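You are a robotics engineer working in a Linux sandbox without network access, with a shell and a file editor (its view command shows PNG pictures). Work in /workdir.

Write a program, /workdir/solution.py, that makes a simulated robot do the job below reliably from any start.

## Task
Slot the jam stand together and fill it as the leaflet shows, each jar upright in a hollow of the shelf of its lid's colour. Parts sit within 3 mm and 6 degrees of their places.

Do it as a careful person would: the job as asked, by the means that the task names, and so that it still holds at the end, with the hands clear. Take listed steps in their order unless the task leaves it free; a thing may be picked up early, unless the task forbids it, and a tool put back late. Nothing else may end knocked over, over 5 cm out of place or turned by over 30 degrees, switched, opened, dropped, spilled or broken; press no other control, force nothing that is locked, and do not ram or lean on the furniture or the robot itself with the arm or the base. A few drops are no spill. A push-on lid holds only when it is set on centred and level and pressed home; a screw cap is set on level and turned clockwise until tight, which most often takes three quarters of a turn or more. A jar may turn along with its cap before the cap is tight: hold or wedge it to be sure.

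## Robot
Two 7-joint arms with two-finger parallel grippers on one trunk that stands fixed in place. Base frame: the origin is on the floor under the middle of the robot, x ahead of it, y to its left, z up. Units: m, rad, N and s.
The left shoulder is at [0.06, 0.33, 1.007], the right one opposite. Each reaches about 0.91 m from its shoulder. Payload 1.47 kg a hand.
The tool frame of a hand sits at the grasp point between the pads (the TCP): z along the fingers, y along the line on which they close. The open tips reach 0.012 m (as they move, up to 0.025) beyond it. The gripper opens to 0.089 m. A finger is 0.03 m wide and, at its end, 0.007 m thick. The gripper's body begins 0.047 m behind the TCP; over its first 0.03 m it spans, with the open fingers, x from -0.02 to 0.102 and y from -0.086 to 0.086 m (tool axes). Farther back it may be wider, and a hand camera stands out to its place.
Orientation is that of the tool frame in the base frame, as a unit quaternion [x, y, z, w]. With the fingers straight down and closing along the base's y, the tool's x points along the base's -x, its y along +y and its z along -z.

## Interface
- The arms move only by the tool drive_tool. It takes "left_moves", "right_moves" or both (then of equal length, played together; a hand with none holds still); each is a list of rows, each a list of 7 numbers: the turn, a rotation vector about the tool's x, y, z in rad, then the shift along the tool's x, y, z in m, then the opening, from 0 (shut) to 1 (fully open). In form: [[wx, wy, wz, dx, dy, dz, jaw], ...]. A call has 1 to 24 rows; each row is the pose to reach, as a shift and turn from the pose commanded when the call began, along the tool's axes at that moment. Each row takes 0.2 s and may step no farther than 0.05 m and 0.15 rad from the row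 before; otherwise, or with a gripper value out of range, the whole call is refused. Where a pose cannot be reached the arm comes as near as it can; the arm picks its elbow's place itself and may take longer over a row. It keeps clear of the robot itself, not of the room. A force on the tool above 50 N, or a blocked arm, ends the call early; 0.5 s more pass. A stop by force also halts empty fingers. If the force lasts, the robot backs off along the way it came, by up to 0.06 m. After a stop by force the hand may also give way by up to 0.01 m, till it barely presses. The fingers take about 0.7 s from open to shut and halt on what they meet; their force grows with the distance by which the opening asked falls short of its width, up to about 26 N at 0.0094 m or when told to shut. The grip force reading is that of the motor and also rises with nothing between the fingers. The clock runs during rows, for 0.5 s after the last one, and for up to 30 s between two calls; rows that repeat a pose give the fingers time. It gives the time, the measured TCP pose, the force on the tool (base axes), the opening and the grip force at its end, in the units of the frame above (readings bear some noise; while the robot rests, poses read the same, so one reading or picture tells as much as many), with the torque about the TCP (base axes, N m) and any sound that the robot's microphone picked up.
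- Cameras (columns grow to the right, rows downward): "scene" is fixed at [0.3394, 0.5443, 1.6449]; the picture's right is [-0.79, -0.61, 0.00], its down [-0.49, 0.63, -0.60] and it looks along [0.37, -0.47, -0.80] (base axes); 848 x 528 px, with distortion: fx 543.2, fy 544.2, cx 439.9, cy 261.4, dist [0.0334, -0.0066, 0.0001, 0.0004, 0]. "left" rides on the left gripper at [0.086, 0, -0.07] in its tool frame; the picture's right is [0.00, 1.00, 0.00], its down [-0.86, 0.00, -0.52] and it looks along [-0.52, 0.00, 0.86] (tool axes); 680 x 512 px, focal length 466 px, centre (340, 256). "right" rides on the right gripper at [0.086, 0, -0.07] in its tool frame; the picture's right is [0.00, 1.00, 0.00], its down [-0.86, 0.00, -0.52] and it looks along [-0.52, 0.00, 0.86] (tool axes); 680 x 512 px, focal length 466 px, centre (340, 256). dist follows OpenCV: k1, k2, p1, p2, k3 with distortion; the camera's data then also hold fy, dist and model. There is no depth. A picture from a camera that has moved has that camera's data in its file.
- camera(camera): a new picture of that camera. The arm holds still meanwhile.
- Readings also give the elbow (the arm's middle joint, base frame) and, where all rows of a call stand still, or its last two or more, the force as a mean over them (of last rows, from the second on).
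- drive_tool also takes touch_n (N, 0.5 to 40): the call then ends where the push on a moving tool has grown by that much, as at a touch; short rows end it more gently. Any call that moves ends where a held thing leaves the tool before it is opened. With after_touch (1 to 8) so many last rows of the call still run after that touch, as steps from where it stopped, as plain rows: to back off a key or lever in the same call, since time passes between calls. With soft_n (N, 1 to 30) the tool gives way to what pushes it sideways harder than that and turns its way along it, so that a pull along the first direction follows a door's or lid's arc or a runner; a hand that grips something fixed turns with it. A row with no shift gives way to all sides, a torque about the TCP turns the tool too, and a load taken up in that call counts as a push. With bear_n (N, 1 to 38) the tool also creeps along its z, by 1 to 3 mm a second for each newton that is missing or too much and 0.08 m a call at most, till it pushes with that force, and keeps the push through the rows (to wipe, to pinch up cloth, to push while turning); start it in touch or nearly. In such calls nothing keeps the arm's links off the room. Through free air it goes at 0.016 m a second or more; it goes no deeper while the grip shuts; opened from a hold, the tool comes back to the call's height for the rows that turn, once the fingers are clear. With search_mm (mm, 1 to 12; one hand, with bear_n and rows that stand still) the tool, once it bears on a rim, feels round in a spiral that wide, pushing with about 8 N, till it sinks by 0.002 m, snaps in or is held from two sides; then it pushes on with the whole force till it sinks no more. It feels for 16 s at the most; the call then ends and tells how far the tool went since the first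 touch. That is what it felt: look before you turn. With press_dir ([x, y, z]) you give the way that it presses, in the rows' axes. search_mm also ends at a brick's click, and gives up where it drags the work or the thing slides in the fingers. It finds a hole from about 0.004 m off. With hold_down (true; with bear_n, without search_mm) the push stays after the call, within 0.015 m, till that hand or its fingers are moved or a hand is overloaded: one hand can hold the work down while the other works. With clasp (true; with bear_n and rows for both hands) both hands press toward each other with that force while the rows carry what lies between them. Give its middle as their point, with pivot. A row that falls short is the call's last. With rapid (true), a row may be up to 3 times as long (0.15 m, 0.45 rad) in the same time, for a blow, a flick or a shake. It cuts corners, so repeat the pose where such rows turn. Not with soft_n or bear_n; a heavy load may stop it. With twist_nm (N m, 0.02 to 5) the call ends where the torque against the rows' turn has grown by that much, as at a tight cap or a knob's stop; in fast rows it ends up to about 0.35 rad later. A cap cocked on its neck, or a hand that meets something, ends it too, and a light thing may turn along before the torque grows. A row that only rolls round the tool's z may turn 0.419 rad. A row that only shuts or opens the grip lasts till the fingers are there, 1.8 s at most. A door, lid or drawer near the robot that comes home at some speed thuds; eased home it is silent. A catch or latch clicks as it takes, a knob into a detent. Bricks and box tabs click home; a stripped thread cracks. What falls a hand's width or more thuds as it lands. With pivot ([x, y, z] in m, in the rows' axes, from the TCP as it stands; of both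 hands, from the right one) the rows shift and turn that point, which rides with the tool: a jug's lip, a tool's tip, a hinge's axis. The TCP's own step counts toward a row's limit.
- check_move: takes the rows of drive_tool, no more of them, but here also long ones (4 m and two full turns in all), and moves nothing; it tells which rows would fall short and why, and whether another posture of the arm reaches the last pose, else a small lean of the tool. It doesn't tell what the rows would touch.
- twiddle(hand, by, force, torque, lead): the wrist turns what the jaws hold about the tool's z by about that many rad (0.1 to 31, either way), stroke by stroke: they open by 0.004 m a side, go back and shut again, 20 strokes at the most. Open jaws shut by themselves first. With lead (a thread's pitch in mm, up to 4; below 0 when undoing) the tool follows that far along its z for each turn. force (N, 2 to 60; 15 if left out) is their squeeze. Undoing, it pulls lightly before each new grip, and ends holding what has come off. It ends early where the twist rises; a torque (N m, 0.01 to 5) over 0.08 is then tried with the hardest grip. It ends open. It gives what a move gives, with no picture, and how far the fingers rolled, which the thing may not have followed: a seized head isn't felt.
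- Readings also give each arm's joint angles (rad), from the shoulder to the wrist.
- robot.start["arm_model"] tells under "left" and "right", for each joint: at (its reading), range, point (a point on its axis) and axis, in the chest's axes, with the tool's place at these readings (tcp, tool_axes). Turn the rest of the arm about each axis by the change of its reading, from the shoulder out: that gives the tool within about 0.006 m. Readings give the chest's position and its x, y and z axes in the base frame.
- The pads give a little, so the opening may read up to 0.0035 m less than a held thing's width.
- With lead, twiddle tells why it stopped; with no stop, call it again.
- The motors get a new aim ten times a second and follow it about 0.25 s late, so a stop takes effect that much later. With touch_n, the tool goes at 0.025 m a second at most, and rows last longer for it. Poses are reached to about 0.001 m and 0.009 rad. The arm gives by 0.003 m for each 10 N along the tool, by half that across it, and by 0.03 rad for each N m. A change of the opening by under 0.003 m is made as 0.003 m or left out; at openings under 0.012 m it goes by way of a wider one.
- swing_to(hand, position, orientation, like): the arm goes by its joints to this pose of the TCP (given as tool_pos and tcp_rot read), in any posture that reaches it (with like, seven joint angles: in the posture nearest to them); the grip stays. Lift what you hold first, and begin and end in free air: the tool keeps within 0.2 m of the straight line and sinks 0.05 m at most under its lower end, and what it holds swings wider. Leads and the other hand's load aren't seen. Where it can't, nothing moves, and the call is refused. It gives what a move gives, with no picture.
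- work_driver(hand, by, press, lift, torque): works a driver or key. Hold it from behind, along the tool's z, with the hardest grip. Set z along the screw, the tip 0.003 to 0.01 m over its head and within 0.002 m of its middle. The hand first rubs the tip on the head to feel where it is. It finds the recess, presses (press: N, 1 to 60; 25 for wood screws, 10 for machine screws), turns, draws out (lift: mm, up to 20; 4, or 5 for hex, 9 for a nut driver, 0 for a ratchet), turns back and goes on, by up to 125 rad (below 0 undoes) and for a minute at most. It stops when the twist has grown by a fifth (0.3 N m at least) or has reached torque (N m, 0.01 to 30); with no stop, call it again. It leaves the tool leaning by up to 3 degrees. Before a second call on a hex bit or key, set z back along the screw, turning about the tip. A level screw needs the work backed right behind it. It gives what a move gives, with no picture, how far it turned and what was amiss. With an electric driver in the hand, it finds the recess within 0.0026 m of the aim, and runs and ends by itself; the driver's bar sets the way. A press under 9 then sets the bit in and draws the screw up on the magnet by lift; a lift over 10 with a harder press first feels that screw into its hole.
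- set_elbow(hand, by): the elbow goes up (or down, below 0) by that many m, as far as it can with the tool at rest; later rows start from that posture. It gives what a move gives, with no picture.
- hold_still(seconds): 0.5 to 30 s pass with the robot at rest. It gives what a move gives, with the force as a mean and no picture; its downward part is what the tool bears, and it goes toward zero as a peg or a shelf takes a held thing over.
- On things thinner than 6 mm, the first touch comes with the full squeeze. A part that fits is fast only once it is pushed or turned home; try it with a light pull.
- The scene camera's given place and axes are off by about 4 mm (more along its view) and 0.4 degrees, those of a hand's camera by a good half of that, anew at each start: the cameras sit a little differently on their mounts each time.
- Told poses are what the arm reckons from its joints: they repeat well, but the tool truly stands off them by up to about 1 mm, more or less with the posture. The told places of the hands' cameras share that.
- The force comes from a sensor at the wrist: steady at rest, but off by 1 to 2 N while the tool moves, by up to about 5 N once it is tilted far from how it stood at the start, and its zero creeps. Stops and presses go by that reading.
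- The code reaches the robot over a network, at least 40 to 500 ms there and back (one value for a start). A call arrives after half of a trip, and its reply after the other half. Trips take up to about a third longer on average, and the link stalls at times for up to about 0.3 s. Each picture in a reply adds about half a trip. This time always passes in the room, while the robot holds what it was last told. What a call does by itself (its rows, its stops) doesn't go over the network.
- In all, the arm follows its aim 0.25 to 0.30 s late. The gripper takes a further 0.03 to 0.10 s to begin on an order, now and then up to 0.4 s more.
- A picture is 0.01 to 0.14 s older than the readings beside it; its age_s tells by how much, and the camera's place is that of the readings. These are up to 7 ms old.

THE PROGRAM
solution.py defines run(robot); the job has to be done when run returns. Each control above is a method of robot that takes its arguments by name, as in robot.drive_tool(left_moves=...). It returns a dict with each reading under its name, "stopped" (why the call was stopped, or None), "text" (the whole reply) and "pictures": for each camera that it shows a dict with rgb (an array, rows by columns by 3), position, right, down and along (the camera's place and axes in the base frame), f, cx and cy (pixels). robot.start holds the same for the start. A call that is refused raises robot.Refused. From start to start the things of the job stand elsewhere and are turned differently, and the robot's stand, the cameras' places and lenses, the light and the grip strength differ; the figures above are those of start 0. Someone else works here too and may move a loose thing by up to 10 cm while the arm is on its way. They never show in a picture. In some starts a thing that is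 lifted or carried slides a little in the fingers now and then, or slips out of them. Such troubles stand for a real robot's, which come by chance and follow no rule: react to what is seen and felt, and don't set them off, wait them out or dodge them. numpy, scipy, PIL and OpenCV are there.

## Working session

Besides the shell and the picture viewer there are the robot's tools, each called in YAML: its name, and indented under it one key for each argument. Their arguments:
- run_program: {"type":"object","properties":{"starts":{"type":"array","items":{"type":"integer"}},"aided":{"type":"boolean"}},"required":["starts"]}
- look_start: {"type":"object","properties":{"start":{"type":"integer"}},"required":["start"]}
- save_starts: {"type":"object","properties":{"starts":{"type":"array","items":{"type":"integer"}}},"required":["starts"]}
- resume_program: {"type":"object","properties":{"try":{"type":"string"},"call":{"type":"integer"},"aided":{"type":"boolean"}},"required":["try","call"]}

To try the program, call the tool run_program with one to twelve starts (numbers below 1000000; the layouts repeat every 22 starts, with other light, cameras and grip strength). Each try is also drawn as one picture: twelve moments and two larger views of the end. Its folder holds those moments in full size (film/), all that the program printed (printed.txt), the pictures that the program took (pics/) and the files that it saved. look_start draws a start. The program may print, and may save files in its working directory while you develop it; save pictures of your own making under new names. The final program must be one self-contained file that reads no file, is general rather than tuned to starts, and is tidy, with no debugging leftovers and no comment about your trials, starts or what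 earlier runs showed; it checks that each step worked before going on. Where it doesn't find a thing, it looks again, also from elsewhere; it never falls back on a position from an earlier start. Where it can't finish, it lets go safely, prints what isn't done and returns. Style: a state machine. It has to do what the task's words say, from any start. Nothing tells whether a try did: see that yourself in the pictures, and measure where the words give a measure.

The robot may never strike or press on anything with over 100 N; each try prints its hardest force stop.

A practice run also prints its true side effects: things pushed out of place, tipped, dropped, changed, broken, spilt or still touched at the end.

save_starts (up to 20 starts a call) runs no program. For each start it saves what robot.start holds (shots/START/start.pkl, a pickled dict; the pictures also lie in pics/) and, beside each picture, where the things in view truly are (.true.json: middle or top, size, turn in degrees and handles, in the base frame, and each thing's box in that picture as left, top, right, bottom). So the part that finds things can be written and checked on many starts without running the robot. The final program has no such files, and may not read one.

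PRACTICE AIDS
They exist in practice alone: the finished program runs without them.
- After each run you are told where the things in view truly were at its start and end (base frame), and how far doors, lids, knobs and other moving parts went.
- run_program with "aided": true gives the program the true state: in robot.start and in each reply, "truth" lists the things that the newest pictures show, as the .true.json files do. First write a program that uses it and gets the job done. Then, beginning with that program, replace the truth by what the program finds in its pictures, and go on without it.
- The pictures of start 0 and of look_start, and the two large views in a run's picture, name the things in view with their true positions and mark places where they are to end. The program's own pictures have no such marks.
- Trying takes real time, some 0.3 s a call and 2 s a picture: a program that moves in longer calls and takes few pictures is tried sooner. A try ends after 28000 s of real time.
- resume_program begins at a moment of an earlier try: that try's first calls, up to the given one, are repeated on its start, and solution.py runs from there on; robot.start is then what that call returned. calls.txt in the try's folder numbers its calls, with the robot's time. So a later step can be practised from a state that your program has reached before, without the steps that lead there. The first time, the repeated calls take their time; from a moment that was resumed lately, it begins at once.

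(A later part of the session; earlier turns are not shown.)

```bash
cd /workdir && cat src/g_job.py
```

```text
# ---------------------------------------------------------------- choosing the next transfer

ELBOW_ROOM = 0.03


@dataclass
class Transfer:
    """One part's way to a seat or, without one, to a berth or to the other hand's `onward` transfer."""
    cost: float
    part: Part
    seat: Seat
    arm: Arm
    grasp: Grasp
    start: np.ndarray
    end: np.ndarray
    onward: "Transfer" = None
    in_hand: np.ndarray = None
    setbacks: int = 0

    def needs_gauging(self):
        return self.part.shape is SIDE and self.setbacks > 0

    def about_tool(self, twists):
        """Twists in the tool's axes, as expected errors of the part's pose."""
        return adjoint(moved(self.arm.pose, -self.part.pose[:3, 3])) @ twists


class Planner:
    def __init__(self, world, arms):
        self.world, self.arms = world, arms
        self.failures = Counter()

    def holds(self, part, T):
        """(effort, way round) for each arm and grasp that can hold the part where it lies at T."""
        obstacles = self.world.solids(part)
        ways = {(arm, grasp): easiest(arm.kinematics, part.shape, T, grasp, obstacles)
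                for arm in self.arms for grasp in GRASPS[part.shape]}
        return {key: way for key, way in ways.items() if way[0] < np.inf}

    def link(self, part, seat, picks, places):
        """The easiest transfer by a hold that is common to both ends, or None."""
        return cheapest(Transfer(self.price(key, picks) + places[key][0], part, seat, *key, start, places[key][1])
                        for key, (_, start) in picks.items() if key in places)

    def price(self, key, holds):
        return key[1].cost + 0.4 * self.failures[key] ** 3 + holds[key][0]

    def stopovers(self, part, places):
        """The holds at each free berth, with the cost of going on from there added to their efforts."""
        for berth in self.world.free_berths(part):
            holds = self.holds(part, berth)
            rest = self.link(part, None, holds, places)
            if rest:
                yield {key: (effort + rest.cost + 0.5, T) for key, (effort, T) in holds.items()}

    def pass_on(self, part, picks, ends):
        """The easiest transfer in which one hand passes the part to the other for one of the ends, or None."""
        place = np.clip(self.world.foot.pose[:2, 3], (0.45, -0.12), (0.55, 0.12))
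        gives = [Transfer(self.price(key, picks), part, None, *key, picks[key][1], None) for key in picks]
        takes = [Transfer(self.price(key, holds), part, seat, *key, None, holds[key][1])
                 for seat, holds in ends for key in holds]
        pairs = [(give, take) for give in gives for take in takes if give.arm is not take.arm
                 and not (give.grasp.in_hollow or take.grasp.in_hollow)]

        def meetings():
            for give, take in sorted(pairs, key=lambda pair: pair[0].cost + pair[1].cost)[:1500]:
                for way in ways_round(np.eye(4), min(SYMMETRY[part.shape], 4)):
                    if leave_room((give.grasp, take.grasp), way):
                        strain, T = meeting((give.arm.kinematics, take.arm.kinematics),
                                            (give.grasp.tool, way @ take.grasp.tool), place)
                        if T is not None:
                            yield replace(give, cost=give.cost + take.cost + strain + 1.5, end=T,
                                          onward=replace(take, start=T @ way))

        return cheapest(itertools.islice(meetings(), 12))

    def way_to(self, seat, part, picks, places):
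        """The first leg of a part's easiest way: straight, by way of a berth, or through the other hand."""
        ends = [(seat, places), *((None, holds) for holds in self.stopovers(part, places))]
        best = cheapest(self.link(part, end, picks, holds) for end, holds in ends)
        return best if best and best.cost < 4 else cheapest([best, self.pass_on(part, picks, ends)])

    def transfer_of(self, parts, seats):
        """The easiest transfer of one of the parts toward the hardest of the seats, or None."""
        picks = {part: self.holds(part, part.pose) for part in parts}
        options = []
        for seat in seats if parts else ():
            places = self.holds(parts[0], self.world.goal(seat))
            best = cheapest(self.link(part, seat, picks[part], places) for part in parts)
            if not best or best.cost > 2:
                best = cheapest(self.way_to(seat, part, picks[part], places) for part in parts)
            options.append(best)
        return max(filter(None, options), key=lambda transfer: transfer.cost, default=None)

    def make_room(self, part):
        """A transfer that takes the nearest jar away from beside a part, or None; finished shelves stay filled."""
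        def room(T):
            return JAR.boxes.at(T).clearance(part.shape.boxes.at(part.pose), ELBOW_ROOM)

        world = self.world
        crowd = [jar for jar in world.parts if jar.shape is JAR and jar is not part and room(jar.pose) < ELBOW_ROOM
                 and (jar.colour == part.colour or jar not in world.stand())]
        for jar in sorted(crowd, key=lambda jar: room(jar.pose)):
            picks = self.holds(jar, jar.pose)
            berths = [T for T in world.free_berths(jar) if room(T) == ELBOW_ROOM]
            if best := cheapest(self.link(jar, None, picks, self.holds(jar, T)) for T in berths):
                return best
        return None

    def next_transfer(self):
        """A transfer for the leaflet's next step; a fallen part goes before the others."""
        seats, parts = self.world.next_step()
        return (self.transfer_of([part for part in parts if part.has_fallen()], seats)
                or self.transfer_of([part for part in parts if not part.has_fallen()], seats)
                or cheapest(map(self.make_room, parts)))


def cheapest(transfers):
    return min(filter(None, transfers), key=lambda transfer: transfer.cost, default=None)


# ---------------------------------------------------------------- the job

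class State(Enum):
    SURVEY = auto()
    SEEK = auto()
    PLAN = auto()
    APPROACH = auto()
    GRASP = auto()
    HAND_OVER = auto()
    CARRY = auto()
    GAUGE = auto()
    SEAT = auto()
    RELEASE = auto()
    CHECK = auto()
    INSPECT = auto()
    PRESS = auto()
    RECOVER = auto()
    FINISH = auto()
    END = auto()


STATIONS = [("right", [(0.50, -0.42), (0.70, -0.15)]), ("left", [(0.50, 0.30), (0.72, 0.15)]),
            ("left", [(0.66, 0.42), (0.40, 0.10)]), ("right", [(0.40, -0.20), (0.62, -0.55)])]
VANTAGES = sorted(itertools.product(*2 * [np.arange(-5, 6) * 0.04], (0, 0.04, 0.08)),
                  key=lambda offset: np.linalg.norm(offset) + offset[2])
SIDE_VIEWS = np.array([(-0.03, -0.18, 0.31), (-0.17, 0, 0.31), (-0.03, 0.18, 0.31)])
CROSS_VIEWS = [(*xy, z) for radius, z in ((0.27, 0.18), (0.33, 0.25)) for xy in polygon(0, 0, radius, 24)]
TIPS_CLEAR = {SIDE: 0.06, SHELF: 0.022, JAR: 0.042}
GRASP_SLACK = {SIDE: 2 * MM, SHELF: 2 * MM, JAR: 7 * MM}
SIDESTEPS = [(0, 0), *polygon(0, 0, 8 * MM, 12), *polygon(0, 0, 16 * MM, 12)]
HELD_DOUBT = {SIDE: spread(0.1, 0.1, 0.3, 0.2), SHELF: spread(0.6, 0.6, 0.7, 0.7), JAR: spread(0.25, 0.25, 0.5, 0.4)}
PASSED_DOUBT = spread(1, 1, 2, 2)
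SLIDING = np.diag([1.5 * DEG, 6 * DEG, 0.3 * DEG, 4 * MM, 0.3 * MM, 4 * MM])
BETWEEN_PADS = np.diag([0.02 * DEG, 6 * DEG, 0.02 * DEG, 4 * MM, 0.02 * MM, 4 * MM])
PROBES = np.vstack([[0, 0], [0, 0], polygon(0, 0, 1.0, 4), polygon(0, 0, 1.8, 6)]) * MM
HOME_PUSHES = {SIDE: [(8, 0.8 * MM), (14, 2.5 * MM)], SHELF: [(8, 0.8 * MM), (13, 1.4 * MM)], JAR: [(6, 2.2 * MM)]}
MOST_SETBACKS = 10
MOST_PUSHES = 3
LONGEST_NUDGE = 4 * MM
NUDGE_FORCE = 10
PRESS_FORCE = 20


class Job:
    """The state machine: each state is a method that returns the next one, or raises a Setback."""

    def __init__(self, robot):
        self.arms = {hand: Arm(robot, hand) for hand in ("left", "right")}
        self.arm = self.arms["right"]
        self.world = World()
        self.planner = Planner(self.world, self.arms.values())
        self.transfer = None
        self.places = []
        self.inspected = False
        self.setbacks, self.pushed = Counter(), Counter()

    def run(self):
        state = State.SURVEY
        while state is not State.END:
            try:
                state = getattr(self, state.name.lower())()
            except Setback as trouble:
                print(f"{state.name}: {trouble}")
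                state = State.RECOVER if self.may_try_again() else State.FINISH

    def may_try_again(self, weight=1):
        progress = len(self.world.stand())
        self.setbacks[progress] += weight
        return self.setbacks[progress] < MOST_SETBACKS

    # -- moving about and looking

    def other(self, arm):
        return next(other for other in self.arms.values() if other is not arm)

    def body(self, arm):
        """The hand with its load, in the tool's frame, and all that they must keep clear of."""
        load = [part for part in self.world.parts if part.held and arm is self.transfer.arm]
        boxes = [part.shape.boxes.at(self.transfer.in_hand) for part in load]
        return Boxes.join([gripper_boxes(max(arm.opening, arm.width)), *boxes]), self.world.solids(*load)

    def travel(self, arm, goal):
        """Take a hand and its load to a pose, once the other arm, unless it has a load, is out of the way."""
        other = self.other(arm)
        if other.grip is None:
            if goal is not arm.rest and other.distance(other.rest) > 0.03:
                self.travel(other, other.rest)
            self.arm = arm
        high = max(arm.aim[2, 3], goal[2, 3]) > SWING_HEIGHT + 0.02
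        if arm.grip is None and (high or arm.twisted() and arm.distance(goal) > 0.12):
            arm.swing_over(goal)
        room = 0.015 if arm.grip is None else 0.022
        try:
            arm.drive(route(arm.kinematics, arm.aim, goal, *self.body(arm), room))
        except FellShort:
            arm.turn_over(goal)
            arm.drive(route(arm.kinematics, arm.aim, goal, *self.body(arm), room))

    def look_down(self, arm, target, offsets, headings=(0.0,)):
        views = []
        for offset, heading in itertools.product(offsets, headings):
            tool = viewpoint(arm.kinematics, np.array(target), offset, heading, self.world.backdrop())
            if tool is not None:
                arm.opening = FULL_OPENING
                with contextlib.suppress(FellShort):
                    self.travel(arm, tool)
                views.append(arm.look())
        return views

    def look_round(self, target):
        """Close pictures of a place from three sides, by the nearer arm."""
        arm = min(self.arms.values(), key=lambda arm: np.linalg.norm(target - arm.kinematics.shoulder))
        return self.look_down(arm, target, SIDE_VIEWS @ self.world.outward().T)

    def look_at(self, arm, near, *groups):
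        """A picture from the pose nearest to `near` that lets each group of parts be measured in all directions."""
        body, obstacles = self.body(arm)
        obstacles = Boxes.join([obstacles, self.world.backdrop()])
        near = arm.kinematics.within_reach(near)
        best, firmest = near, 0
        for tool in (moved(near, offset) for offset in VANTAGES):
            if arm.kinematics.best(tool) and body.at(tool).clearance(obstacles) > 0.015:
                self.follow(tool)
                firm = min(self.world.firmness(arm.outlook(tool), group) for group in groups)
                if firm > firmest + 3:
                    best, firmest = tool, firm
                if firmest > 20:
                    break
        self.travel(arm, best)
        arm.settle()
        self.follow(arm.pose)
        return arm.look()

    def look_across(self, holder, part, marks):
        """A picture by the free hand, from its own side, that shows both the held part and the marks well."""
        arm, world = self.other(holder), self.world
        screens, middle = holder.boxes(), apply(part.pose, part.shape.edges.point.mean(0))
        keep_out = Boxes.join([world.backdrop(), world.solids(), screens]).grown(0.04)
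        tools = [viewpoint(arm.kinematics, middle, offset, 0.0, keep_out)
                 for offset in CROSS_VIEWS if offset[1] * np.sign(arm.kinematics.shoulder[1]) > 0.1]
        tools = [tool for tool in tools if tool is not None]
        require(tools, f"the other hand finds no place to see the {part} from")
        arm.opening = FULL_OPENING
        with contextlib.suppress(FellShort):
            self.travel(arm, max(tools, key=lambda tool: min(
                world.firmness(arm.outlook(tool).screened(screens), group) for group in ([part], marks))))
        return arm.look().screened(screens)

    def follow(self, tool):
        if self.transfer and self.transfer.part.held:
            self.transfer.part.pose = tool @ self.transfer.in_hand

    def calibrate_camera(self, arm, views):
        """Correct a camera's mount by its pictures of the flat parts."""
        marks = [part for part in self.world.parts if part.shape in (FOOT, SHELF)]
        for part in marks:
            part.pose = resting(part.shape, part.pose)
        for _ in range(2):
            fits = [(view, part, refit([view], part.shape, part.pose, spread(1, 5, 10, 10), self.world.solids(part)))
                    for view in views for part in marks]
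            sightings = [(view, part, seen) for view, part, seen in fits if seen.support > 0.76 and seen.count > 120]
            if len({view for view, _, _ in sightings}) < 3:
                return
            arm.mount, arm.calibrated = calibrate(sightings), True
            for view, part, seen in sightings:
                part.pose = resting(part.shape, view.told @ arm.mount @ inverse(view.camera) @ seen.pose)
            for view in views:
                view.mount = arm.mount

    def start_seeking(self):
        """List the places to search: where a part was lost or its like lie, then farther and farther off."""
        world = self.world
        leads = sorted(world.lost[::-1] + world.parts, key=lambda part: not world.lacks(part.shape))
        first, *known = (part.pose[:2, 3] for part in leads)
        self.places = []
        for place in [first, *sorted(known, key=lambda xy: np.linalg.norm(xy - first)), *polygon(*first, 0.25, 6)]:
            place = np.append(np.clip(place, *WORK_AREA + [[0.1], [-0.1]]), TABLE_Z + 0.03)
            if all(np.linalg.norm(place - other) > 0.14 for other in self.places):
                self.places.append(place)
        return State.SEEK

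    # -- finding the parts

    def survey(self):
        """Look over the table with each hand's camera, calibrate it, and find the parts."""
        world = self.world
        for hand, places in STATIONS:
            arm = self.arms[hand]
            if arm.calibrated:
                continue
            views = [view for place in places for view in self.look_down(arm, (*place, TABLE_Z), [0.53 * UP])]
< truncated lines 315-333 >
...AN

    def take_stock(self, views, place):
        """What is lost is sought first, as it may hide others; then whatever else turns out to be gone."""
        world, area = self.world, around(place, 0.2)
        world.register(views)
        world.discover_anyhow(views, area)
        lost = world.missing()
        world.review(views, place)
        if world.missing() != lost:
            world.discover_anyhow(views, area)
        world.fill_seats()

    def plan(self):
        world = self.world
        self.transfer = None
        if not world.foot:
            return State.FINISH
        world.berths = world.berths or [copy.copy(part) for part in world.parts]
        if not self.inspected and (world.complete() or self.faults()):
            return State.INSPECT
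        if world.complete():
            return State.FINISH
        self.transfer = self.planner.next_transfer()
        if self.transfer:
            return State.APPROACH if self.transfer.seat or self.may_try_again() else State.FINISH
        for part in world.next_step()[1]:
            world.forget(part)
        return self.start_seeking() if self.may_try_again(4) else State.FINISH

    # -- taking a part

    def grasp_pose(self, off=0.0):
        move = self.transfer
        move.part.pose = nearest_way(move.part.shape, move.part.pose, move.start)
        tool = move.part.pose @ move.grasp.tool
        return moved(tool, off * way_out(tool))

    def approach(self):
        """Measure the part from above it, and once more with the fingers just over it."""
        arm, part = self.transfer.arm, self.transfer.part
        arm.opening = self.transfer.grasp.opening
        view = self.look_at(arm, self.grasp_pose(0.11), [part])
        require(self.world.sees(view, part, spread(0.1, 1, 3, 0.4)), f"the {part} is not where it was")
        require(colour_of([view], part.shape, part.pose) in (part.colour, None), f"this is no {part}")
        self.travel(arm, arm.kinematics.within_reach(self.grasp_pose(TIPS_CLEAR[part.shape])))
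        require(self.world.sees(arm.look(), part, spread(0.05, 0.1, 0.5, 0.2)), f"the {part} is not where it was")
        return State.GRASP

    def grasp(self):
        move = self.transfer
        arm, part, grasp = move.arm, move.part, move.grasp
        tool = self.grasp_pose()
        advance = (tip_reach(grasp.width) - tip_reach(grasp.opening)) * -tool[2, 2]
        arm.drive([self.grasp_pose(0.02), self.grasp_pose(-advance - 3 * MM) if grasp.in_hollow else tool], touch_n=3)
        require(arm.pose[2, 3] - tool[2, 3] < GRASP_SLACK[part.shape], f"the fingers met something above the {part}")
        if grasp.in_hollow:
            arm.shift((advance + 0.8 * MM) * UP)
        require(arm.close_on(grasp), f"the fingers did not close on the {part}")
        self.world.sees(arm.look(), part, spread(0.05, 0.2, 0.7, 0.2))
        move.start, move.in_hand, part.held = part.pose, inverse(arm.pose) @ part.pose, True
        arm.shift(0.02 * UP, pace=0.005)
        if part.has_fallen():
            self.sidestep(arm)
        return State.HAND_OVER if move.onward else State.CARRY

    def sidestep(self, arm):
        """Draw the load out from under whatever stands in its way up."""
        body, obstacles = self.body(arm)

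        def room(step):
            return min(body.at(moved(arm.aim, (*step, z))).clearance(obstacles, 8 * MM) for z in np.arange(9) * 0.015)

        arm.shift((*max(SIDESTEPS, key=room), 0), pace=0.005, touch_n=3)

    def hand_over(self):
        """Turn a fallen part the right way up by passing it to the other hand."""
        give, take = self.transfer, self.transfer.onward
        part, idle = give.part, take
        give.arm.rise(SWING_HEIGHT - give.arm.aim[2, 3])
        require(give.arm.holding(), "the part left the fingers")
        try:
            take.arm.set_opening(take.grasp.opening)
            give.arm.turn_over(give.end @ inverse(give.in_hand))
            take.arm.turn_over(backed(take.start @ take.grasp.tool, STAND_BACK))
            part.pose = nearest_way(part.shape, give.arm.pose @ give.in_hand, take.start)
            for back in (0.07, 0.0):
                view = take.arm.look().screened(give.arm.boxes())
                require(give.arm.holding() and self.world.sees(view, part, PASSED_DOUBT, starts=30),
                        f"the {part} is not seen in the fingers")
                take.arm.drive([backed(part.pose @ take.grasp.tool, back)], touch_n=5)
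            require(take.arm.distance(part.pose @ take.grasp.tool) < 4 * MM and take.arm.close_on(take.grasp),
                    f"the other hand got no hold of the {part}")
            take.start, take.in_hand = take.end, inverse(take.arm.pose) @ part.pose
            self.transfer, self.arm, idle = take, take.arm, give
        finally:
            idle.arm.set_opening(idle.grasp.opening)
            idle.arm.drive([backed(idle.arm.aim, STAND_BACK)], pace=0.015)
            idle.arm.turn_over(idle.arm.rest)
            self.arm.turn_over(self.transfer.start @ self.transfer.grasp.tool)
        return State.CARRY

    # -- putting it in

    def slid_fits(self, view, freedom, drops=(0, 3, 6, 10, 15, 20, 25, 30)):
        """Fits of the held part, beginning so many millimetres down from where it sat in the fingers."""
        part = self.transfer.part
        cover = self.world.cover(part)
        return (refit([view], part.shape, moved(part.pose, -drop * MM * UP), freedom, cover,
                      reaches=(14, 8, 5, 3, 2, 2)) for drop in drops)

    def check_load(self, view):
        """Measure how the part sits in the fingers; a side shows too little of itself to tell where it has slid to."""
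        move = self.transfer
        arm, part = move.arm, move.part
        self.follow(arm.pose)
        if move.needs_gauging():
            return
        seen = refit([view], part.shape, part.pose, HELD_DOUBT[part.shape], self.world.cover(part))
        seen = bettered(seen, self.slid_fits(view, 2.2 * HELD_DOUBT[part.shape], [0]))
        seen = bettered(seen, self.slid_fits(view, move.about_tool(SLIDING)))
        require(seen.support > 0.55, f"the {part} is not seen in the fingers")
        require(part.shape is not SIDE or apart(part.pose, seen.pose) < 2.5 * MM, f"the {part} has slid in the fingers")
        part.pose, move.in_hand = seen.pose, inverse(arm.pose) @ seen.pose

    def seat_pose(self, off=0.0):
        """The tool's pose with the part home, or above that; there a shelf keeps off the step behind it."""
        move = self.transfer
        shift = off * UP
        if move.seat:
            move.end = nearest_way(move.part.shape, self.world.goal(move.seat), move.end)
            if off and move.part.shape is SHELF:
                shift -= 5 * MM * self.world.foot.pose[:3, 1]
        return moved(move.end @ inverse(move.in_hand), shift)

    def carry(self):
        """Bring the part over its place, and measure both there with the same camera."""
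        move, world = self.transfer, self.world
        view = self.look_at(move.arm, self.seat_pose(0.06), world.stand() if move.seat else [move.part])
        self.check_load(view)
        if move.seat:
            require(world.locate_stand([view]), "the stand is not where it was")
            for bearer in world.bearers(move.seat):
                world.sees(view, bearer.part, spread(0.05, 0.1, 0.4, 0.2))
        return State.GAUGE if move.needs_gauging() else State.SEAT

    def gauge(self):
        """Measure the held side against its surroundings with the other hand's camera, which sees its face."""
        move, world = self.transfer, self.world
        part = move.part
        marks = world.stand() if move.seat else [mark for mark in world.parts if mark is not part]
        view = self.look_across(move.arm, part, marks)
        require(world.align(view, marks, POSTURE_DOUBT), "the other hand's camera does not find its bearings")
        freedom = move.about_tool(BETWEEN_PADS)
        fits = self.slid_fits(view, freedom)
        seen = bettered(next(fits), fits)
        require(seen.support > 0.55, f"the {part} is not seen in the fingers")
        part.pose = fit([view, move.arm.look()], part.shape, seen.pose, freedom, world.cover(part), (5, 3, 2, 2)).pose
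        move.in_hand = inverse(move.arm.pose) @ part.pose
        return State.SEAT

    def seat(self):
        """Lower the part lightly till it goes in, feeling round where it meets the rim, then push it home."""
        move = self.transfer
        arm, depth = move.arm, DEPTH[move.part.shape]

        def lower(pushes):
            """Push with each force in turn where the part is higher than the slack; returns the height left."""
            for force, slack in pushes:
                if arm.pose[2, 3] - home[2, 3] > slack:
                    arm.bear_down(home, force)
            return arm.pose[2, 3] - home[2, 3]

        self.travel(arm, self.seat_pose(depth + 12 * MM))
        for probe in PROBES:
            arm.drive([self.seat_pose(depth + 4 * MM)], touch_n=3)
            self.check_load(arm.look())
            home = moved(self.seat_pose(), (*probe, 0))
            arm.drive([moved(home, (depth + 3 * MM) * UP)], pace=3 * MM)
            entered = lower([(3, depth - 3 * MM), (5, depth - 3 * MM)]) <= depth - 3 * MM
            if entered and lower(HOME_PUSHES[move.part.shape]) < 0.6 * depth:
                return State.RELEASE
            arm.drive([moved(home, (depth + 4 * MM) * UP)])
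            require(not entered, f"the {move.part} sticks")
        raise Setback(f"the {move.part} does not go in")

    def release(self):
        move = self.transfer
        arm, part = move.arm, move.part
        part.pose, part.held, self.inspected = move.end, False, False
        arm.set_opening(move.grasp.opening)
        arm.shift(0.02 * way_out(arm.aim), pace=0.007)
        arm.rise(0.09)
        return State.CHECK

    def check(self):
        move, world = self.transfer, self.world
        view = self.look_at(move.arm, move.arm.aim, [move.part], world.stand() if move.seat else [move.part])
        require(not move.seat or world.locate_stand([view]), "the stand is not where it was")
        require(world.sees(view, move.part, spread(0.5, 0.5, 1, 1)), f"the {move.part} is not where it was put")
        world.fill_seats()
        require(not move.seat or move.seat.part, f"the {move.part} does not sit in its place")
        self.planner.failures.clear()
        if move.part.shape is not JAR or world.complete():
            self.pushed.clear()
        return State.INSPECT if move.seat and move.seat.shape is SHELF else State.PLAN

    # -- truing up

    def faults(self):
        return [fault for fault in self.world.faults() if self.pushed[fault[1:]] < MOST_PUSHES]

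    def inspect(self):
        """Measure the stand and each part in it from three sides."""
        world = self.world
        middle = apply(world.foot.pose, 0.06 * UP)
        lost = world.missing()
        self.take_stock(self.look_round(middle), middle)
        if world.missing() - lost:
            return self.start_seeking() if self.may_try_again() else State.FINISH
        self.inspected = True
        return State.PRESS if self.faults() else State.PLAN

    def press(self):
        """Push the spot that is farthest off toward its place with the shut fingers."""
        world = self.world
        distance, seat, push = max(self.faults(), key=lambda fault: fault[0])
        self.pushed[seat, push] += 1
        obstacles = world.solids(seat.part) if seat.shape is SHELF else world.solids()
        ways = [(effort(arm.kinematics, seat.part.pose @ tool, 0.0, obstacles) + skew(tool), arm, tool)
                for arm in self.arms.values() for tool in push.tools]
        cost, arm, tool = min(ways, key=lambda way: way[0])
        if cost == np.inf:
            return State.PRESS if self.faults() else State.PLAN
        arm.opening = 0.0
        view = self.look_at(arm, moved(seat.part.pose @ tool, 0.08 * UP), world.stand())
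        require(world.locate_stand([view]), "the stand is not where it was")
        ready, way = seat.part.pose @ tool, seat.part.pose[:3, :3] @ push.way
        self.travel(arm, moved(ready, 0.025 * UP))
        arm.drive([ready], touch_n=3)
        require(arm.pose[2, 3] - ready[2, 3] < 2 * MM, f"the fingers met something above the {seat.part}")
        if push.way[2]:
            arm.shift(-15 * MM * UP, pace=3 * MM, touch_n=3)
            arm.bear_down(moved(arm.aim, -distance * UP), PRESS_FORCE)
        else:
            arm.push((PUSH_GAP + min(distance, LONGEST_NUDGE)) * way, NUDGE_FORCE)
        arm.drive([ready], pace=5 * MM)
        arm.rise(0.08)
        return State.INSPECT

    # -- setbacks and the end

    def withdraw(self):
        """Set down whatever the hand still has, and lift it clear."""
        arm = self.arm
        arm.set_opening(arm.opening)
        if arm.width > arm.opening + 4 * MM:
            arm.shift((TABLE_Z - arm.aim[2, 3]) * UP, touch_n=3)
            arm.set_opening(min(arm.width + 12 * MM, FULL_OPENING))
        for part in self.world.parts:
            part.held = False
        arm.rise(min(0.08, SWING_HEIGHT - arm.aim[2, 3]))

    def recover(self):
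        """With the part still in hand, try once more and then take it back; else go and look for it."""
        move, arm = self.transfer, self.arm
        self.inspected = False
        if move:
            move.setbacks += 1
            self.planner.failures[move.arm, move.grasp] += 1
            self.follow(move.arm.pose)
            if arm.holding() and move.setbacks < 6:
                if move.setbacks > 3:
                    move.seat, move.onward, move.end = None, None, move.start
                return State.HAND_OVER if move.onward else State.CARRY
        self.withdraw()
        self.transfer = None
        if move:
            self.world.forget(move.part)
            return self.start_seeking()
        if not all(arm.calibrated for arm in self.arms.values()):
            return State.SURVEY
        return State.SEEK if self.places and self.world.missing() else State.PLAN

    def finish(self):
        try:
            self.withdraw()
            for arm in self.arms.values():
                if arm.distance(arm.rest) > 0.03:
                    self.travel(arm, arm.rest)
        except Setback as trouble:
            print(f"Not done: the hands could not be parked, as {trouble}.")
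        empty = [str(Part(seat.shape, seat.colour, None)) for seat in self.world.seats if seat.part is None]
        askew = {str(seat.part) for distance, seat, _ in self.world.faults() if distance > 3 * MM}
        if empty:
            print("Not done: still to be put in:", ", ".join(empty))
        if askew:
            print("Not done: more than 3 mm off:", ", ".join(askew))
        if not empty and not askew:
            print("The stand is built and filled.")
        return State.END


def run(robot):
    Job(robot).run()
```

```bash
cd /workdir && cat src/f_world.py
```

```text
# ---------------------------------------------------------------- what is known of the table

TABLE_Z = 0.75
TABLE = Boxes.of([(100, 1500, -1200, 1200, 700, TABLE_Z / MM)])
WORK_AREA = np.array([(0.22, -0.8), (1.0, 0.65)])
KINDS = {FOOT: "foot", SIDE: "side", SHELF: "shelf", JAR: "jar"}
KIT = [(FOOT, None), *((SHELF, colour) for colour in STEP_Y), *2 * [(SIDE, None)],
       *3 * [(JAR, colour) for colour in STEP_Y]]
REST_HEIGHT = {FOOT: 20 * MM, SIDE: 18 * MM, SHELF: 23 * MM, JAR: 47 * MM}
SURE = {FOOT: 0.72, SIDE: 0.68, SHELF: 0.68, JAR: 0.58}
PROOF = {FOOT: 60, SIDE: 65, SHELF: 75, JAR: 40}
LABEL_PROOF = 30
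OVERLAP = {FOOT: 6 * MM, SIDE: 6 * MM, SHELF: 6 * MM, JAR: (HOLLOW_DEPTH + 8) * MM}
DEPTH = {SIDE: TAB * MM, SHELF: (STEM + CROWN) * MM, JAR: HOLLOW_DEPTH * MM}
FACES = {FOOT: [], SIDE: [(0, 90, 0), (0, -90, 0), (0, 0, 0)], SHELF: [(0, 0, 0), (180, 0, 0), (90, 0, 0)],
         JAR: [(0, 0, 0), (180, 0, 0), (90, 0, 0)]}
LOOSE_DOUBT = {FOOT: spread(0.05, 0.2, 1.5, 0.3), SIDE: spread(0.7, 0.3, 0.7, 0.7),
               SHELF: spread(0.5, 0.5, 1.5, 1), JAR: spread(0.5, 0.1, 1.5, 1)}
POSTURE_DOUBT = spread(0.1, 0.2, 2, 0.7)
SWAY = np.diag([0.02 * DEG, 0.5 * DEG, 0.2 * DEG, 0.7 * MM, 0.5 * MM, 0.03 * MM])
HUES = {"red": 4, "orange": 43, "purple": 255}


@dataclass(eq=False)
class Part:
    shape: Shape
    colour: str
    pose: np.ndarray
    held: bool = False

    def __str__(self):
        return " ".join(filter(None, (self.colour, KINDS[self.shape])))

    def has_fallen(self):
        return apart(self.pose, resting(self.shape, self.pose)) > 8 * MM


@dataclass(eq=False)
class Seat:
    """A place in the stand, in the foot's frame."""
    shape: Shape
    colour: str
    place: np.ndarray
    part: Part = None


def leaflet_seats():
    """The stand's places in the order of the leaflet."""
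    seats = [Seat(SIDE, None, level(x * MM, 0, 0)) for x in (-SLOT_X, SLOT_X)]
    tops = {colour: level(0, y * MM, (STEP_Z[colour] + SHELF_THICKNESS) * MM) for colour, y in STEP_Y.items()}
    seats += [Seat(SHELF, colour, top) for colour, top in tops.items()]
    seats += [Seat(JAR, colour, top @ level(x * MM, 0, (JAR_HEIGHT - HOLLOW_DEPTH) * MM))
              for colour, top in tops.items() for x in HOLLOW_X]
    return seats


def tint(views, T, ring, z=0, share=1.0):
    """Median colour of the share of some points that is nearest to each camera, or None where they are hidden."""
    points, colours = apply(T, np.c_[ring, np.full(len(ring), z)] * MM), []
    for view in views:
        distance = np.linalg.norm(points - view.eye, axis=1)
        at = view.project(points[view.shows(points) & (distance <= np.quantile(distance, share))]).round().astype(int)
        colours += list(view.rgb[at[:, 1], at[:, 0]])
    return np.median(colours, axis=0) if len(colours) > 5 else None


def shows_label(shape, T):
    return shape is JAR and T[2, 2] > 0.8


def colour_of(views, shape, T):
    """The colour of a shelf or of a jar's lid, or None if it has none of the kit's or lacks its white label."""
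    rgb = None
    if shape is SHELF:
        rgb = tint(views, T, np.vstack([polygon(x, 0, 24, 16) for x in HOLLOW_X]))
    elif shows_label(shape, T):
        rgb, label = tint(views, T, polygon(0, 0, 16.8, 40)), tint(views, T, polygon(0, 0, 12.5, 40))
        if rgb is None or label is None or label.min() < 1.15 * rgb.min():
            return None
    elif shape is JAR:
        rgb = tint(views, T, polygon(0, 0, 19, 40), -5, 0.25)
    if rgb is None:
        return None
    hue, saturation, _ = cv2.cvtColor(np.float32([[rgb]]), cv2.COLOR_RGB2HSV)[0, 0]
    colour = min(HUES, key=lambda name: abs(wrap((hue - HUES[name]) * DEG)))
    return colour if saturation > 0.15 and abs(wrap((hue - HUES[colour]) * DEG)) < 40 * DEG else None


def resting(shape, T=np.eye(4)):
    """T, set level at the height at which the shape is laid out."""
    return level(*T[:2, 3], TABLE_Z + REST_HEIGHT[shape], yaw_of(T))


def laid(shape, face, slope=(0, 0)):
    """A shape on one of its faces, with its middle over the origin and its lowest point level with that."""
    axes = turn((*slope, 0)) @ turn(np.array(face) * DEG)
    points = shape.edges.point @ axes.T
    low, high = points.min(0), points.max(0)
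    return pose((*-(low + high)[:2] / 2, -low[2]), axes)


def fallen(shape, face, tilt):
    """Attitudes of a shape that has come down on a face, on top of anything, tilted any way."""
    heights = TABLE_Z + np.arange(0, 0.08 if tilt and shape is not JAR else 0.135, 0.018 if tilt else 0.011)
    return [moved(laid(shape, face, slope), height * UP)
            for slope in polygon(0, 0, tilt, 12 if tilt else 1) for height in heights]


def yaws_of(shape, face=(0, 0, 0)):
    return np.arange(0, 360, 3 if shape is not JAR else 15 if face[0] % 180 else 360) * DEG


def nearest_way(shape, T, like):
    """T, turned to that one of the shape's equal ways round which is nearest to `like`."""
    step = 2 * np.pi / SYMMETRY[shape] if shape is not JAR else 1e-6
    return T @ level(0, 0, 0, step * np.round(yaw_of(inverse(T) @ like) / step))


def around(place, reach):
    return np.array([place[:2] - reach, place[:2] + reach])


class World:
    """The parts found so far, the stand's seats, and the berths in which the parts were laid out."""

    def __init__(self):
        self.parts, self.berths, self.lost = [], [], []
        self.seats = leaflet_seats()

    @property
    def foot(self):
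        return next((part for part in self.parts if part.shape is FOOT), None)

    def stand(self):
        return [self.foot] + [seat.part for seat in self.seats if seat.part]

    def complete(self):
        return all(seat.part for seat in self.seats)

    def missing(self):
        return Counter(KIT) - Counter((part.shape, part.colour) for part in self.parts)

    def lacks(self, shape):
        return any(wanted is shape for wanted, _ in self.missing())

    def forget(self, part):
        self.parts = [other for other in self.parts if other is not part]
        self.lost.append(part)
        self.fill_seats()

    # -- what is in the way

    def solids(self, *but):
        return Boxes.join([TABLE] + [part.shape.boxes.at(part.pose) for part in self.parts if part not in but])

    def free_berths(self, part):
        """Poses in which a part can be set down: where its like stood; a jar also where a shelf lay or it lies."""
        poses = [berth.pose for berth in self.berths if berth.shape is part.shape]
        poses += [resting(JAR, berth.pose) for berth in self.berths if berth.shape is SHELF and part.shape is JAR]
        if part.shape is JAR and abs(part.pose[2, 2]) < 0.1:
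            middle = pose(apply(part.pose, -JAR_HEIGHT / 2 * MM * UP))
            poses += [turned @ inverse(middle) @ part.pose for turned in ways_round(middle, 6)[1:]]
        return [T for T in poses if part.shape.boxes.at(moved(T, 5 * MM * UP)).clearance(self.solids(part)) > 2 * MM]

    def outward(self):
        """Level axes along the foot's edges, with x leading away from the robot."""
        return turn(wrap(4 * yaw_of(self.foot.pose)) / 4 * UP) if self.foot else np.eye(3)

    def backdrop(self):
        """The room beyond the foot that is left to the leaning leaflet."""
        if not self.foot:
            return NOTHING
        beyond = pose((*self.foot.pose[:2, 3], TABLE_Z), self.outward()) @ pose((0.13, 0, 0), turn((0, 35 * DEG, 0)))
        return Boxes.of([(0, 250, -350, 350, 0, 330)]).at(beyond)

    def cover(self, part):
        """All that may hide a part's edges, or crowd them as a tab does its slot's."""
        in_slots = part.shape is SIDE and not part.held and part.pose[2, 2] > 0.98
        slots = Boxes.of([(-20, 20, -85, 85, -18, -0.5)] if in_slots else [])
        others = self.solids(part).at(pose(-MM * UP)).grown(np.array([2, 2, 0]) * MM)
        return Boxes.join([others, slots.at(part.pose)])

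    def model(self, first, *others):
        """The shape that parts make together, in the frame of the first, and all that may hide it."""
        if not others:
            return first.shape, self.cover(first)
        placed = [(part.shape, inverse(first.pose) @ part.pose) for part in (first, *others)]
        edges = Edges.join(shape.edges.at(T) for shape, T in placed)
        tabs = Boxes.join(shape.boxes.at(T).grown(3 * MM) for shape, T in placed if shape in (SIDE, JAR))
        filled = (edges.tone < 0) & tabs.contain(edges.point)
        return (Shape(edges.only(~filled), Boxes.join(shape.boxes.at(T) for shape, T in placed)),
                self.solids(first, *others))

    # -- finding and measuring

    def discover(self, views, shape, guesses, doubt, reaches=(6, 4, 3, 2)):
        """Add the missing parts of a shape that the pictures show near a guess, in a seat or where they were."""
        guesses = guesses + [self.goal(seat) for seat in self.seats if seat.shape is shape and self.is_ready(seat)]
        guesses += [part.pose for part in self.lost if part.shape is shape]

        def fitted(T):
            return fit(views, shape, T, doubt, self.cover(Part(shape, None, T)), reaches)

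        fits = [seen for seen in map(fitted, guesses) if seen.support > 0.55]
        fits += [fitted(seen.pose @ SHELF_UNDERSIDE) for seen in fits if shape is SHELF]
        for seen in sorted(fits, key=lambda seen: -seen.proof):
            colour = colour_of(views, shape, seen.pose)
            free = shape.boxes.at(seen.pose).clearance(self.solids(shape is SIDE and self.foot)) > -OVERLAP[shape]
            proof = seen.proof + LABEL_PROOF * shows_label(shape, seen.pose)
            if seen.support > SURE[shape] and proof > PROOF[shape] and free and (shape, colour) in self.missing():
                self.parts.append(Part(shape, colour, seen.pose))

    def discover_resting(self, views, area, shapes=KINDS, doubt=spread(0.3, 2, 4, 0.5)):
        for shape in filter(self.lacks, shapes):
            maps = EdgeMaps(views, area, 2 * MM, 0.16, NOTHING)
            self.discover(views, shape, search(maps, shape, [resting(shape)], yaws_of(shape), 24), doubt)

    def discover_anyhow(self, views, area):
        for shape in filter(self.lacks, KINDS):
            fine = EdgeMaps(views, area, 2 * MM, 0.05 if shape is JAR else 0.16, NOTHING)
            guesses = search(fine, shape, [resting(shape)], yaws_of(shape), 24)
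            maps = fine if shape is JAR else EdgeMaps(views, area, 4 * MM, 0.16, NOTHING)
            for face, tilt in itertools.product(FACES[shape], np.array([0, 10, 20, 32, 45]) * DEG):
                guesses += search(maps, shape, fallen(shape, face, tilt), yaws_of(shape, face), 16)
            self.discover(views, shape, guesses, spread(5, 3, 4, 8), (12, 12, 8, 8, 6, 4, 3, 2))

    def firmness(self, view, parts):
        shape, cover = self.model(*parts)
        return firmness(view, shape, parts[0].pose, cover)

    def measure(self, views, part, doubt, **options):
        """Refine a part's pose where the pictures show it there; returns the fit."""
        seen = refit(views, part.shape, part.pose, doubt, self.cover(part), **options)
        if seen.support > SURE[part.shape]:
            part.pose = seen.pose
        return seen

    def sees(self, view, part, doubt, **options):
        return self.measure([view], part, doubt, **options).support > SURE[part.shape]

    def find_stand(self, view):
        """The fit of all that is built so far, where it stood or where it has been moved to."""
        shape, cover = self.model(*self.stand())
        doubt = spread(0.05, 1, 3, 0.4)
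        seen = refit([view], shape, resting(FOOT, self.foot.pose), doubt, cover)
        if seen.evidence > 0.6 or not seen.count:
            return seen
        maps = EdgeMaps([view], around(self.foot.pose[:3, 3], 0.14), 2 * MM, 0.16, cover)
        places = search(maps, shape, [resting(FOOT)], yaw_of(self.foot.pose) + np.arange(-60, 61, 2) * DEG, 6)
        fits = [fit([view], shape, T, doubt, cover) for T in places]
        return max([seen] + [f for f in fits if f.evidence > 0.7 and f.count > 100], key=lambda f: f.evidence)

    def locate_stand(self, views):
        """Take the stand to where the pictures show it on average, and make them agree; False if unseen."""
        found = {view: seen.pose for view, seen in zip(views, map(self.find_stand, views)) if seen.evidence > 0.6}
        if found:
            was = self.foot.pose
            now = was @ from_twist(np.mean([twist_of(inverse(was) @ T) for T in found.values()], 0))
            for part in self.stand():
                part.pose = now @ inverse(was) @ part.pose
            for view, T in found.items():
                view.told = now @ inverse(T) @ view.told
        return bool(found)

    def align(self, view, parts, doubt, **options):
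        """Correct a view's camera pose by the parts that it shows; False if it doesn't show them."""
        shape, cover = self.model(*parts)
        T = parts[0].pose
        seen = refit([view], shape, T, adjoint(pose(view.eye - T[:3, 3])) @ doubt, cover, **options)
        if seen.evidence > 0.55:
            view.told = T @ inverse(seen.pose) @ view.told
        return seen.evidence > 0.55

    def register(self, views):
        """Take out the arm's errors, which differ by millimetres from one posture to the next."""
        of_stand = [view for view in views if self.foot and self.firmness(view, self.stand()) > 40]
        self.locate_stand(of_stand)
        for view in views:
            if view not in of_stand and self.parts and self.firmness(view, self.parts) > 100:
                self.align(view, self.parts, POSTURE_DOUBT)

    def measure_foot(self, views):
        """Measure the foot on its own, as the stand on it may sway by several millimetres."""
        fits = [fit(views, FOOT, self.foot.pose @ level(x * MM, 0, 0), LOOSE_DOUBT[FOOT], self.cover(self.foot))
                for x in (0, -4, 4, -8, 8)]
        seen = max(fits, key=lambda seen: seen.support)
        if seen.evidence > 0.6:
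            self.foot.pose = seen.pose

    def measure_side(self, views, side):
        """Measure a side that is half hidden, beginning from its slots in the foot and the top shelf."""
        seat = next(seat for seat in self.seats if seat.part is side)
        shelf = next(part for part in self.stand() if part.shape is SHELF)
        sway, _, height = apply(inverse(self.foot.pose), shelf.pose[:3, 3])
        side.pose = self.foot.pose @ seat.place @ pose(axes=turn((0, sway / height, 0)))
        self.measure(views, side, adjoint(pose(axes=side.pose[:3, :3])) @ SWAY, starts=0, reaches=(4, 3, 2, 2))

    def review(self, views, place):
        """Measure each part near a place that the pictures should show, and forget those that are gone."""
        near = [part for part in self.parts if np.linalg.norm(part.pose[:2, 3] - place[:2]) < 0.2]
        shown = [part for part in near if sum(self.firmness(view, [part]) for view in views) > 20]
        loaded = [bearer.part for seat in self.seats if seat.part for bearer in self.bearers(seat)]
        support = {}
        for aligned in (False, True) if shown else ():
            for view in views if aligned else []:
                self.align(view, shown, spread(0.1, 0.1, 0.4, 0.3), starts=0, reaches=(3, 2, 2))
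            for part in sorted(shown, key=lambda part: (part.shape is SIDE, -part.pose[2, 3])):
                if part.shape is FOOT:
                    self.measure_foot(views)
                elif part.shape is SIDE and part in loaded:
                    self.measure_side(views, part)
                else:
                    support[part] = self.measure(views, part, LOOSE_DOUBT[part.shape], starts=6).support
        for part in support:
            if support[part] < 0.5 and part not in loaded:
                self.forget(part)

    # -- the stand

    def bearers(self, seat):
        """The seats whose parts carry this one's."""
        below = {SIDE: None, SHELF: (SIDE, None), JAR: (SHELF, seat.colour)}[seat.shape]
        return [other for other in self.seats if (other.shape, other.colour) == below]

    def goal(self, seat):
        """Where a seat's part has to go in, as the parts that carry it stand."""
        bearers = self.bearers(seat)
        if seat.shape is SIDE:
            return self.foot.pose @ seat.place
        if seat.shape is JAR:
            shelf = nearest_way(SHELF, bearers[0].part.pose, self.foot.pose)
            return shelf @ inverse(bearers[0].place) @ seat.place
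        a, b = (apply(side.part.pose, seat.place[:3, 3]) for side in bearers)
        return level(*(a + b)[:2] / 2, (self.foot.pose @ seat.place)[2, 3], np.arctan2(*(b - a)[1::-1]))

    def is_ready(self, seat):
        return self.foot and all(bearer.part for bearer in self.bearers(seat))

    def sits_in(self, part, seat):
        """Whether all of a part has entered a seat, if not yet gone home; the stand may sway."""
        if (part.shape, part.colour) != (seat.shape, seat.colour) or not self.is_ready(seat):
            return False
        place = self.goal(seat) if seat.shape is JAR else self.foot.pose @ seat.place
        points = part.shape.edges.point
        off = abs(apply(inverse(nearest_way(part.shape, place, part.pose)) @ part.pose, points) - points).max(0)
        return (off < (14 * MM, 6 * MM, DEPTH[part.shape] - 2 * MM)).all()

    def fill_seats(self):
        for seat in self.seats:
            seat.part = next((part for part in self.parts if self.sits_in(part, seat)), None)

    def next_step(self):
        """The empty seats of the leaflet's first unfinished step, and the loose parts for them."""
        empty = [seat for seat in self.seats if seat.part is None]
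        loose = [part for part in self.parts if part not in self.stand()]
        return [[thing for thing in things if (thing.shape, thing.colour) == (empty[0].shape, empty[0].colour)]
                for things in (empty, loose)]

    def faults(self):
        """(distance, seat, push) for each push that the sides, or the shelves on them, need to stand true.

        A sway of the whole stand is taken out at the top shelf.
        """
        filled = [seat for seat in self.seats if seat.part and seat.shape is not JAR]
        for seat in filter(lambda seat: seat.shape is filled[-1].shape, filled):
            true = inverse(seat.part.pose) @ nearest_way(seat.shape, self.foot.pose @ seat.place, seat.part.pose)
            for push in PUSHES[seat.shape]:
                distance = (apply(true, push.spot) - push.spot) @ push.way
                if distance > push.slack and (push.way[2] or seat.colour in (None, "purple")):
                    yield distance, seat, push
```

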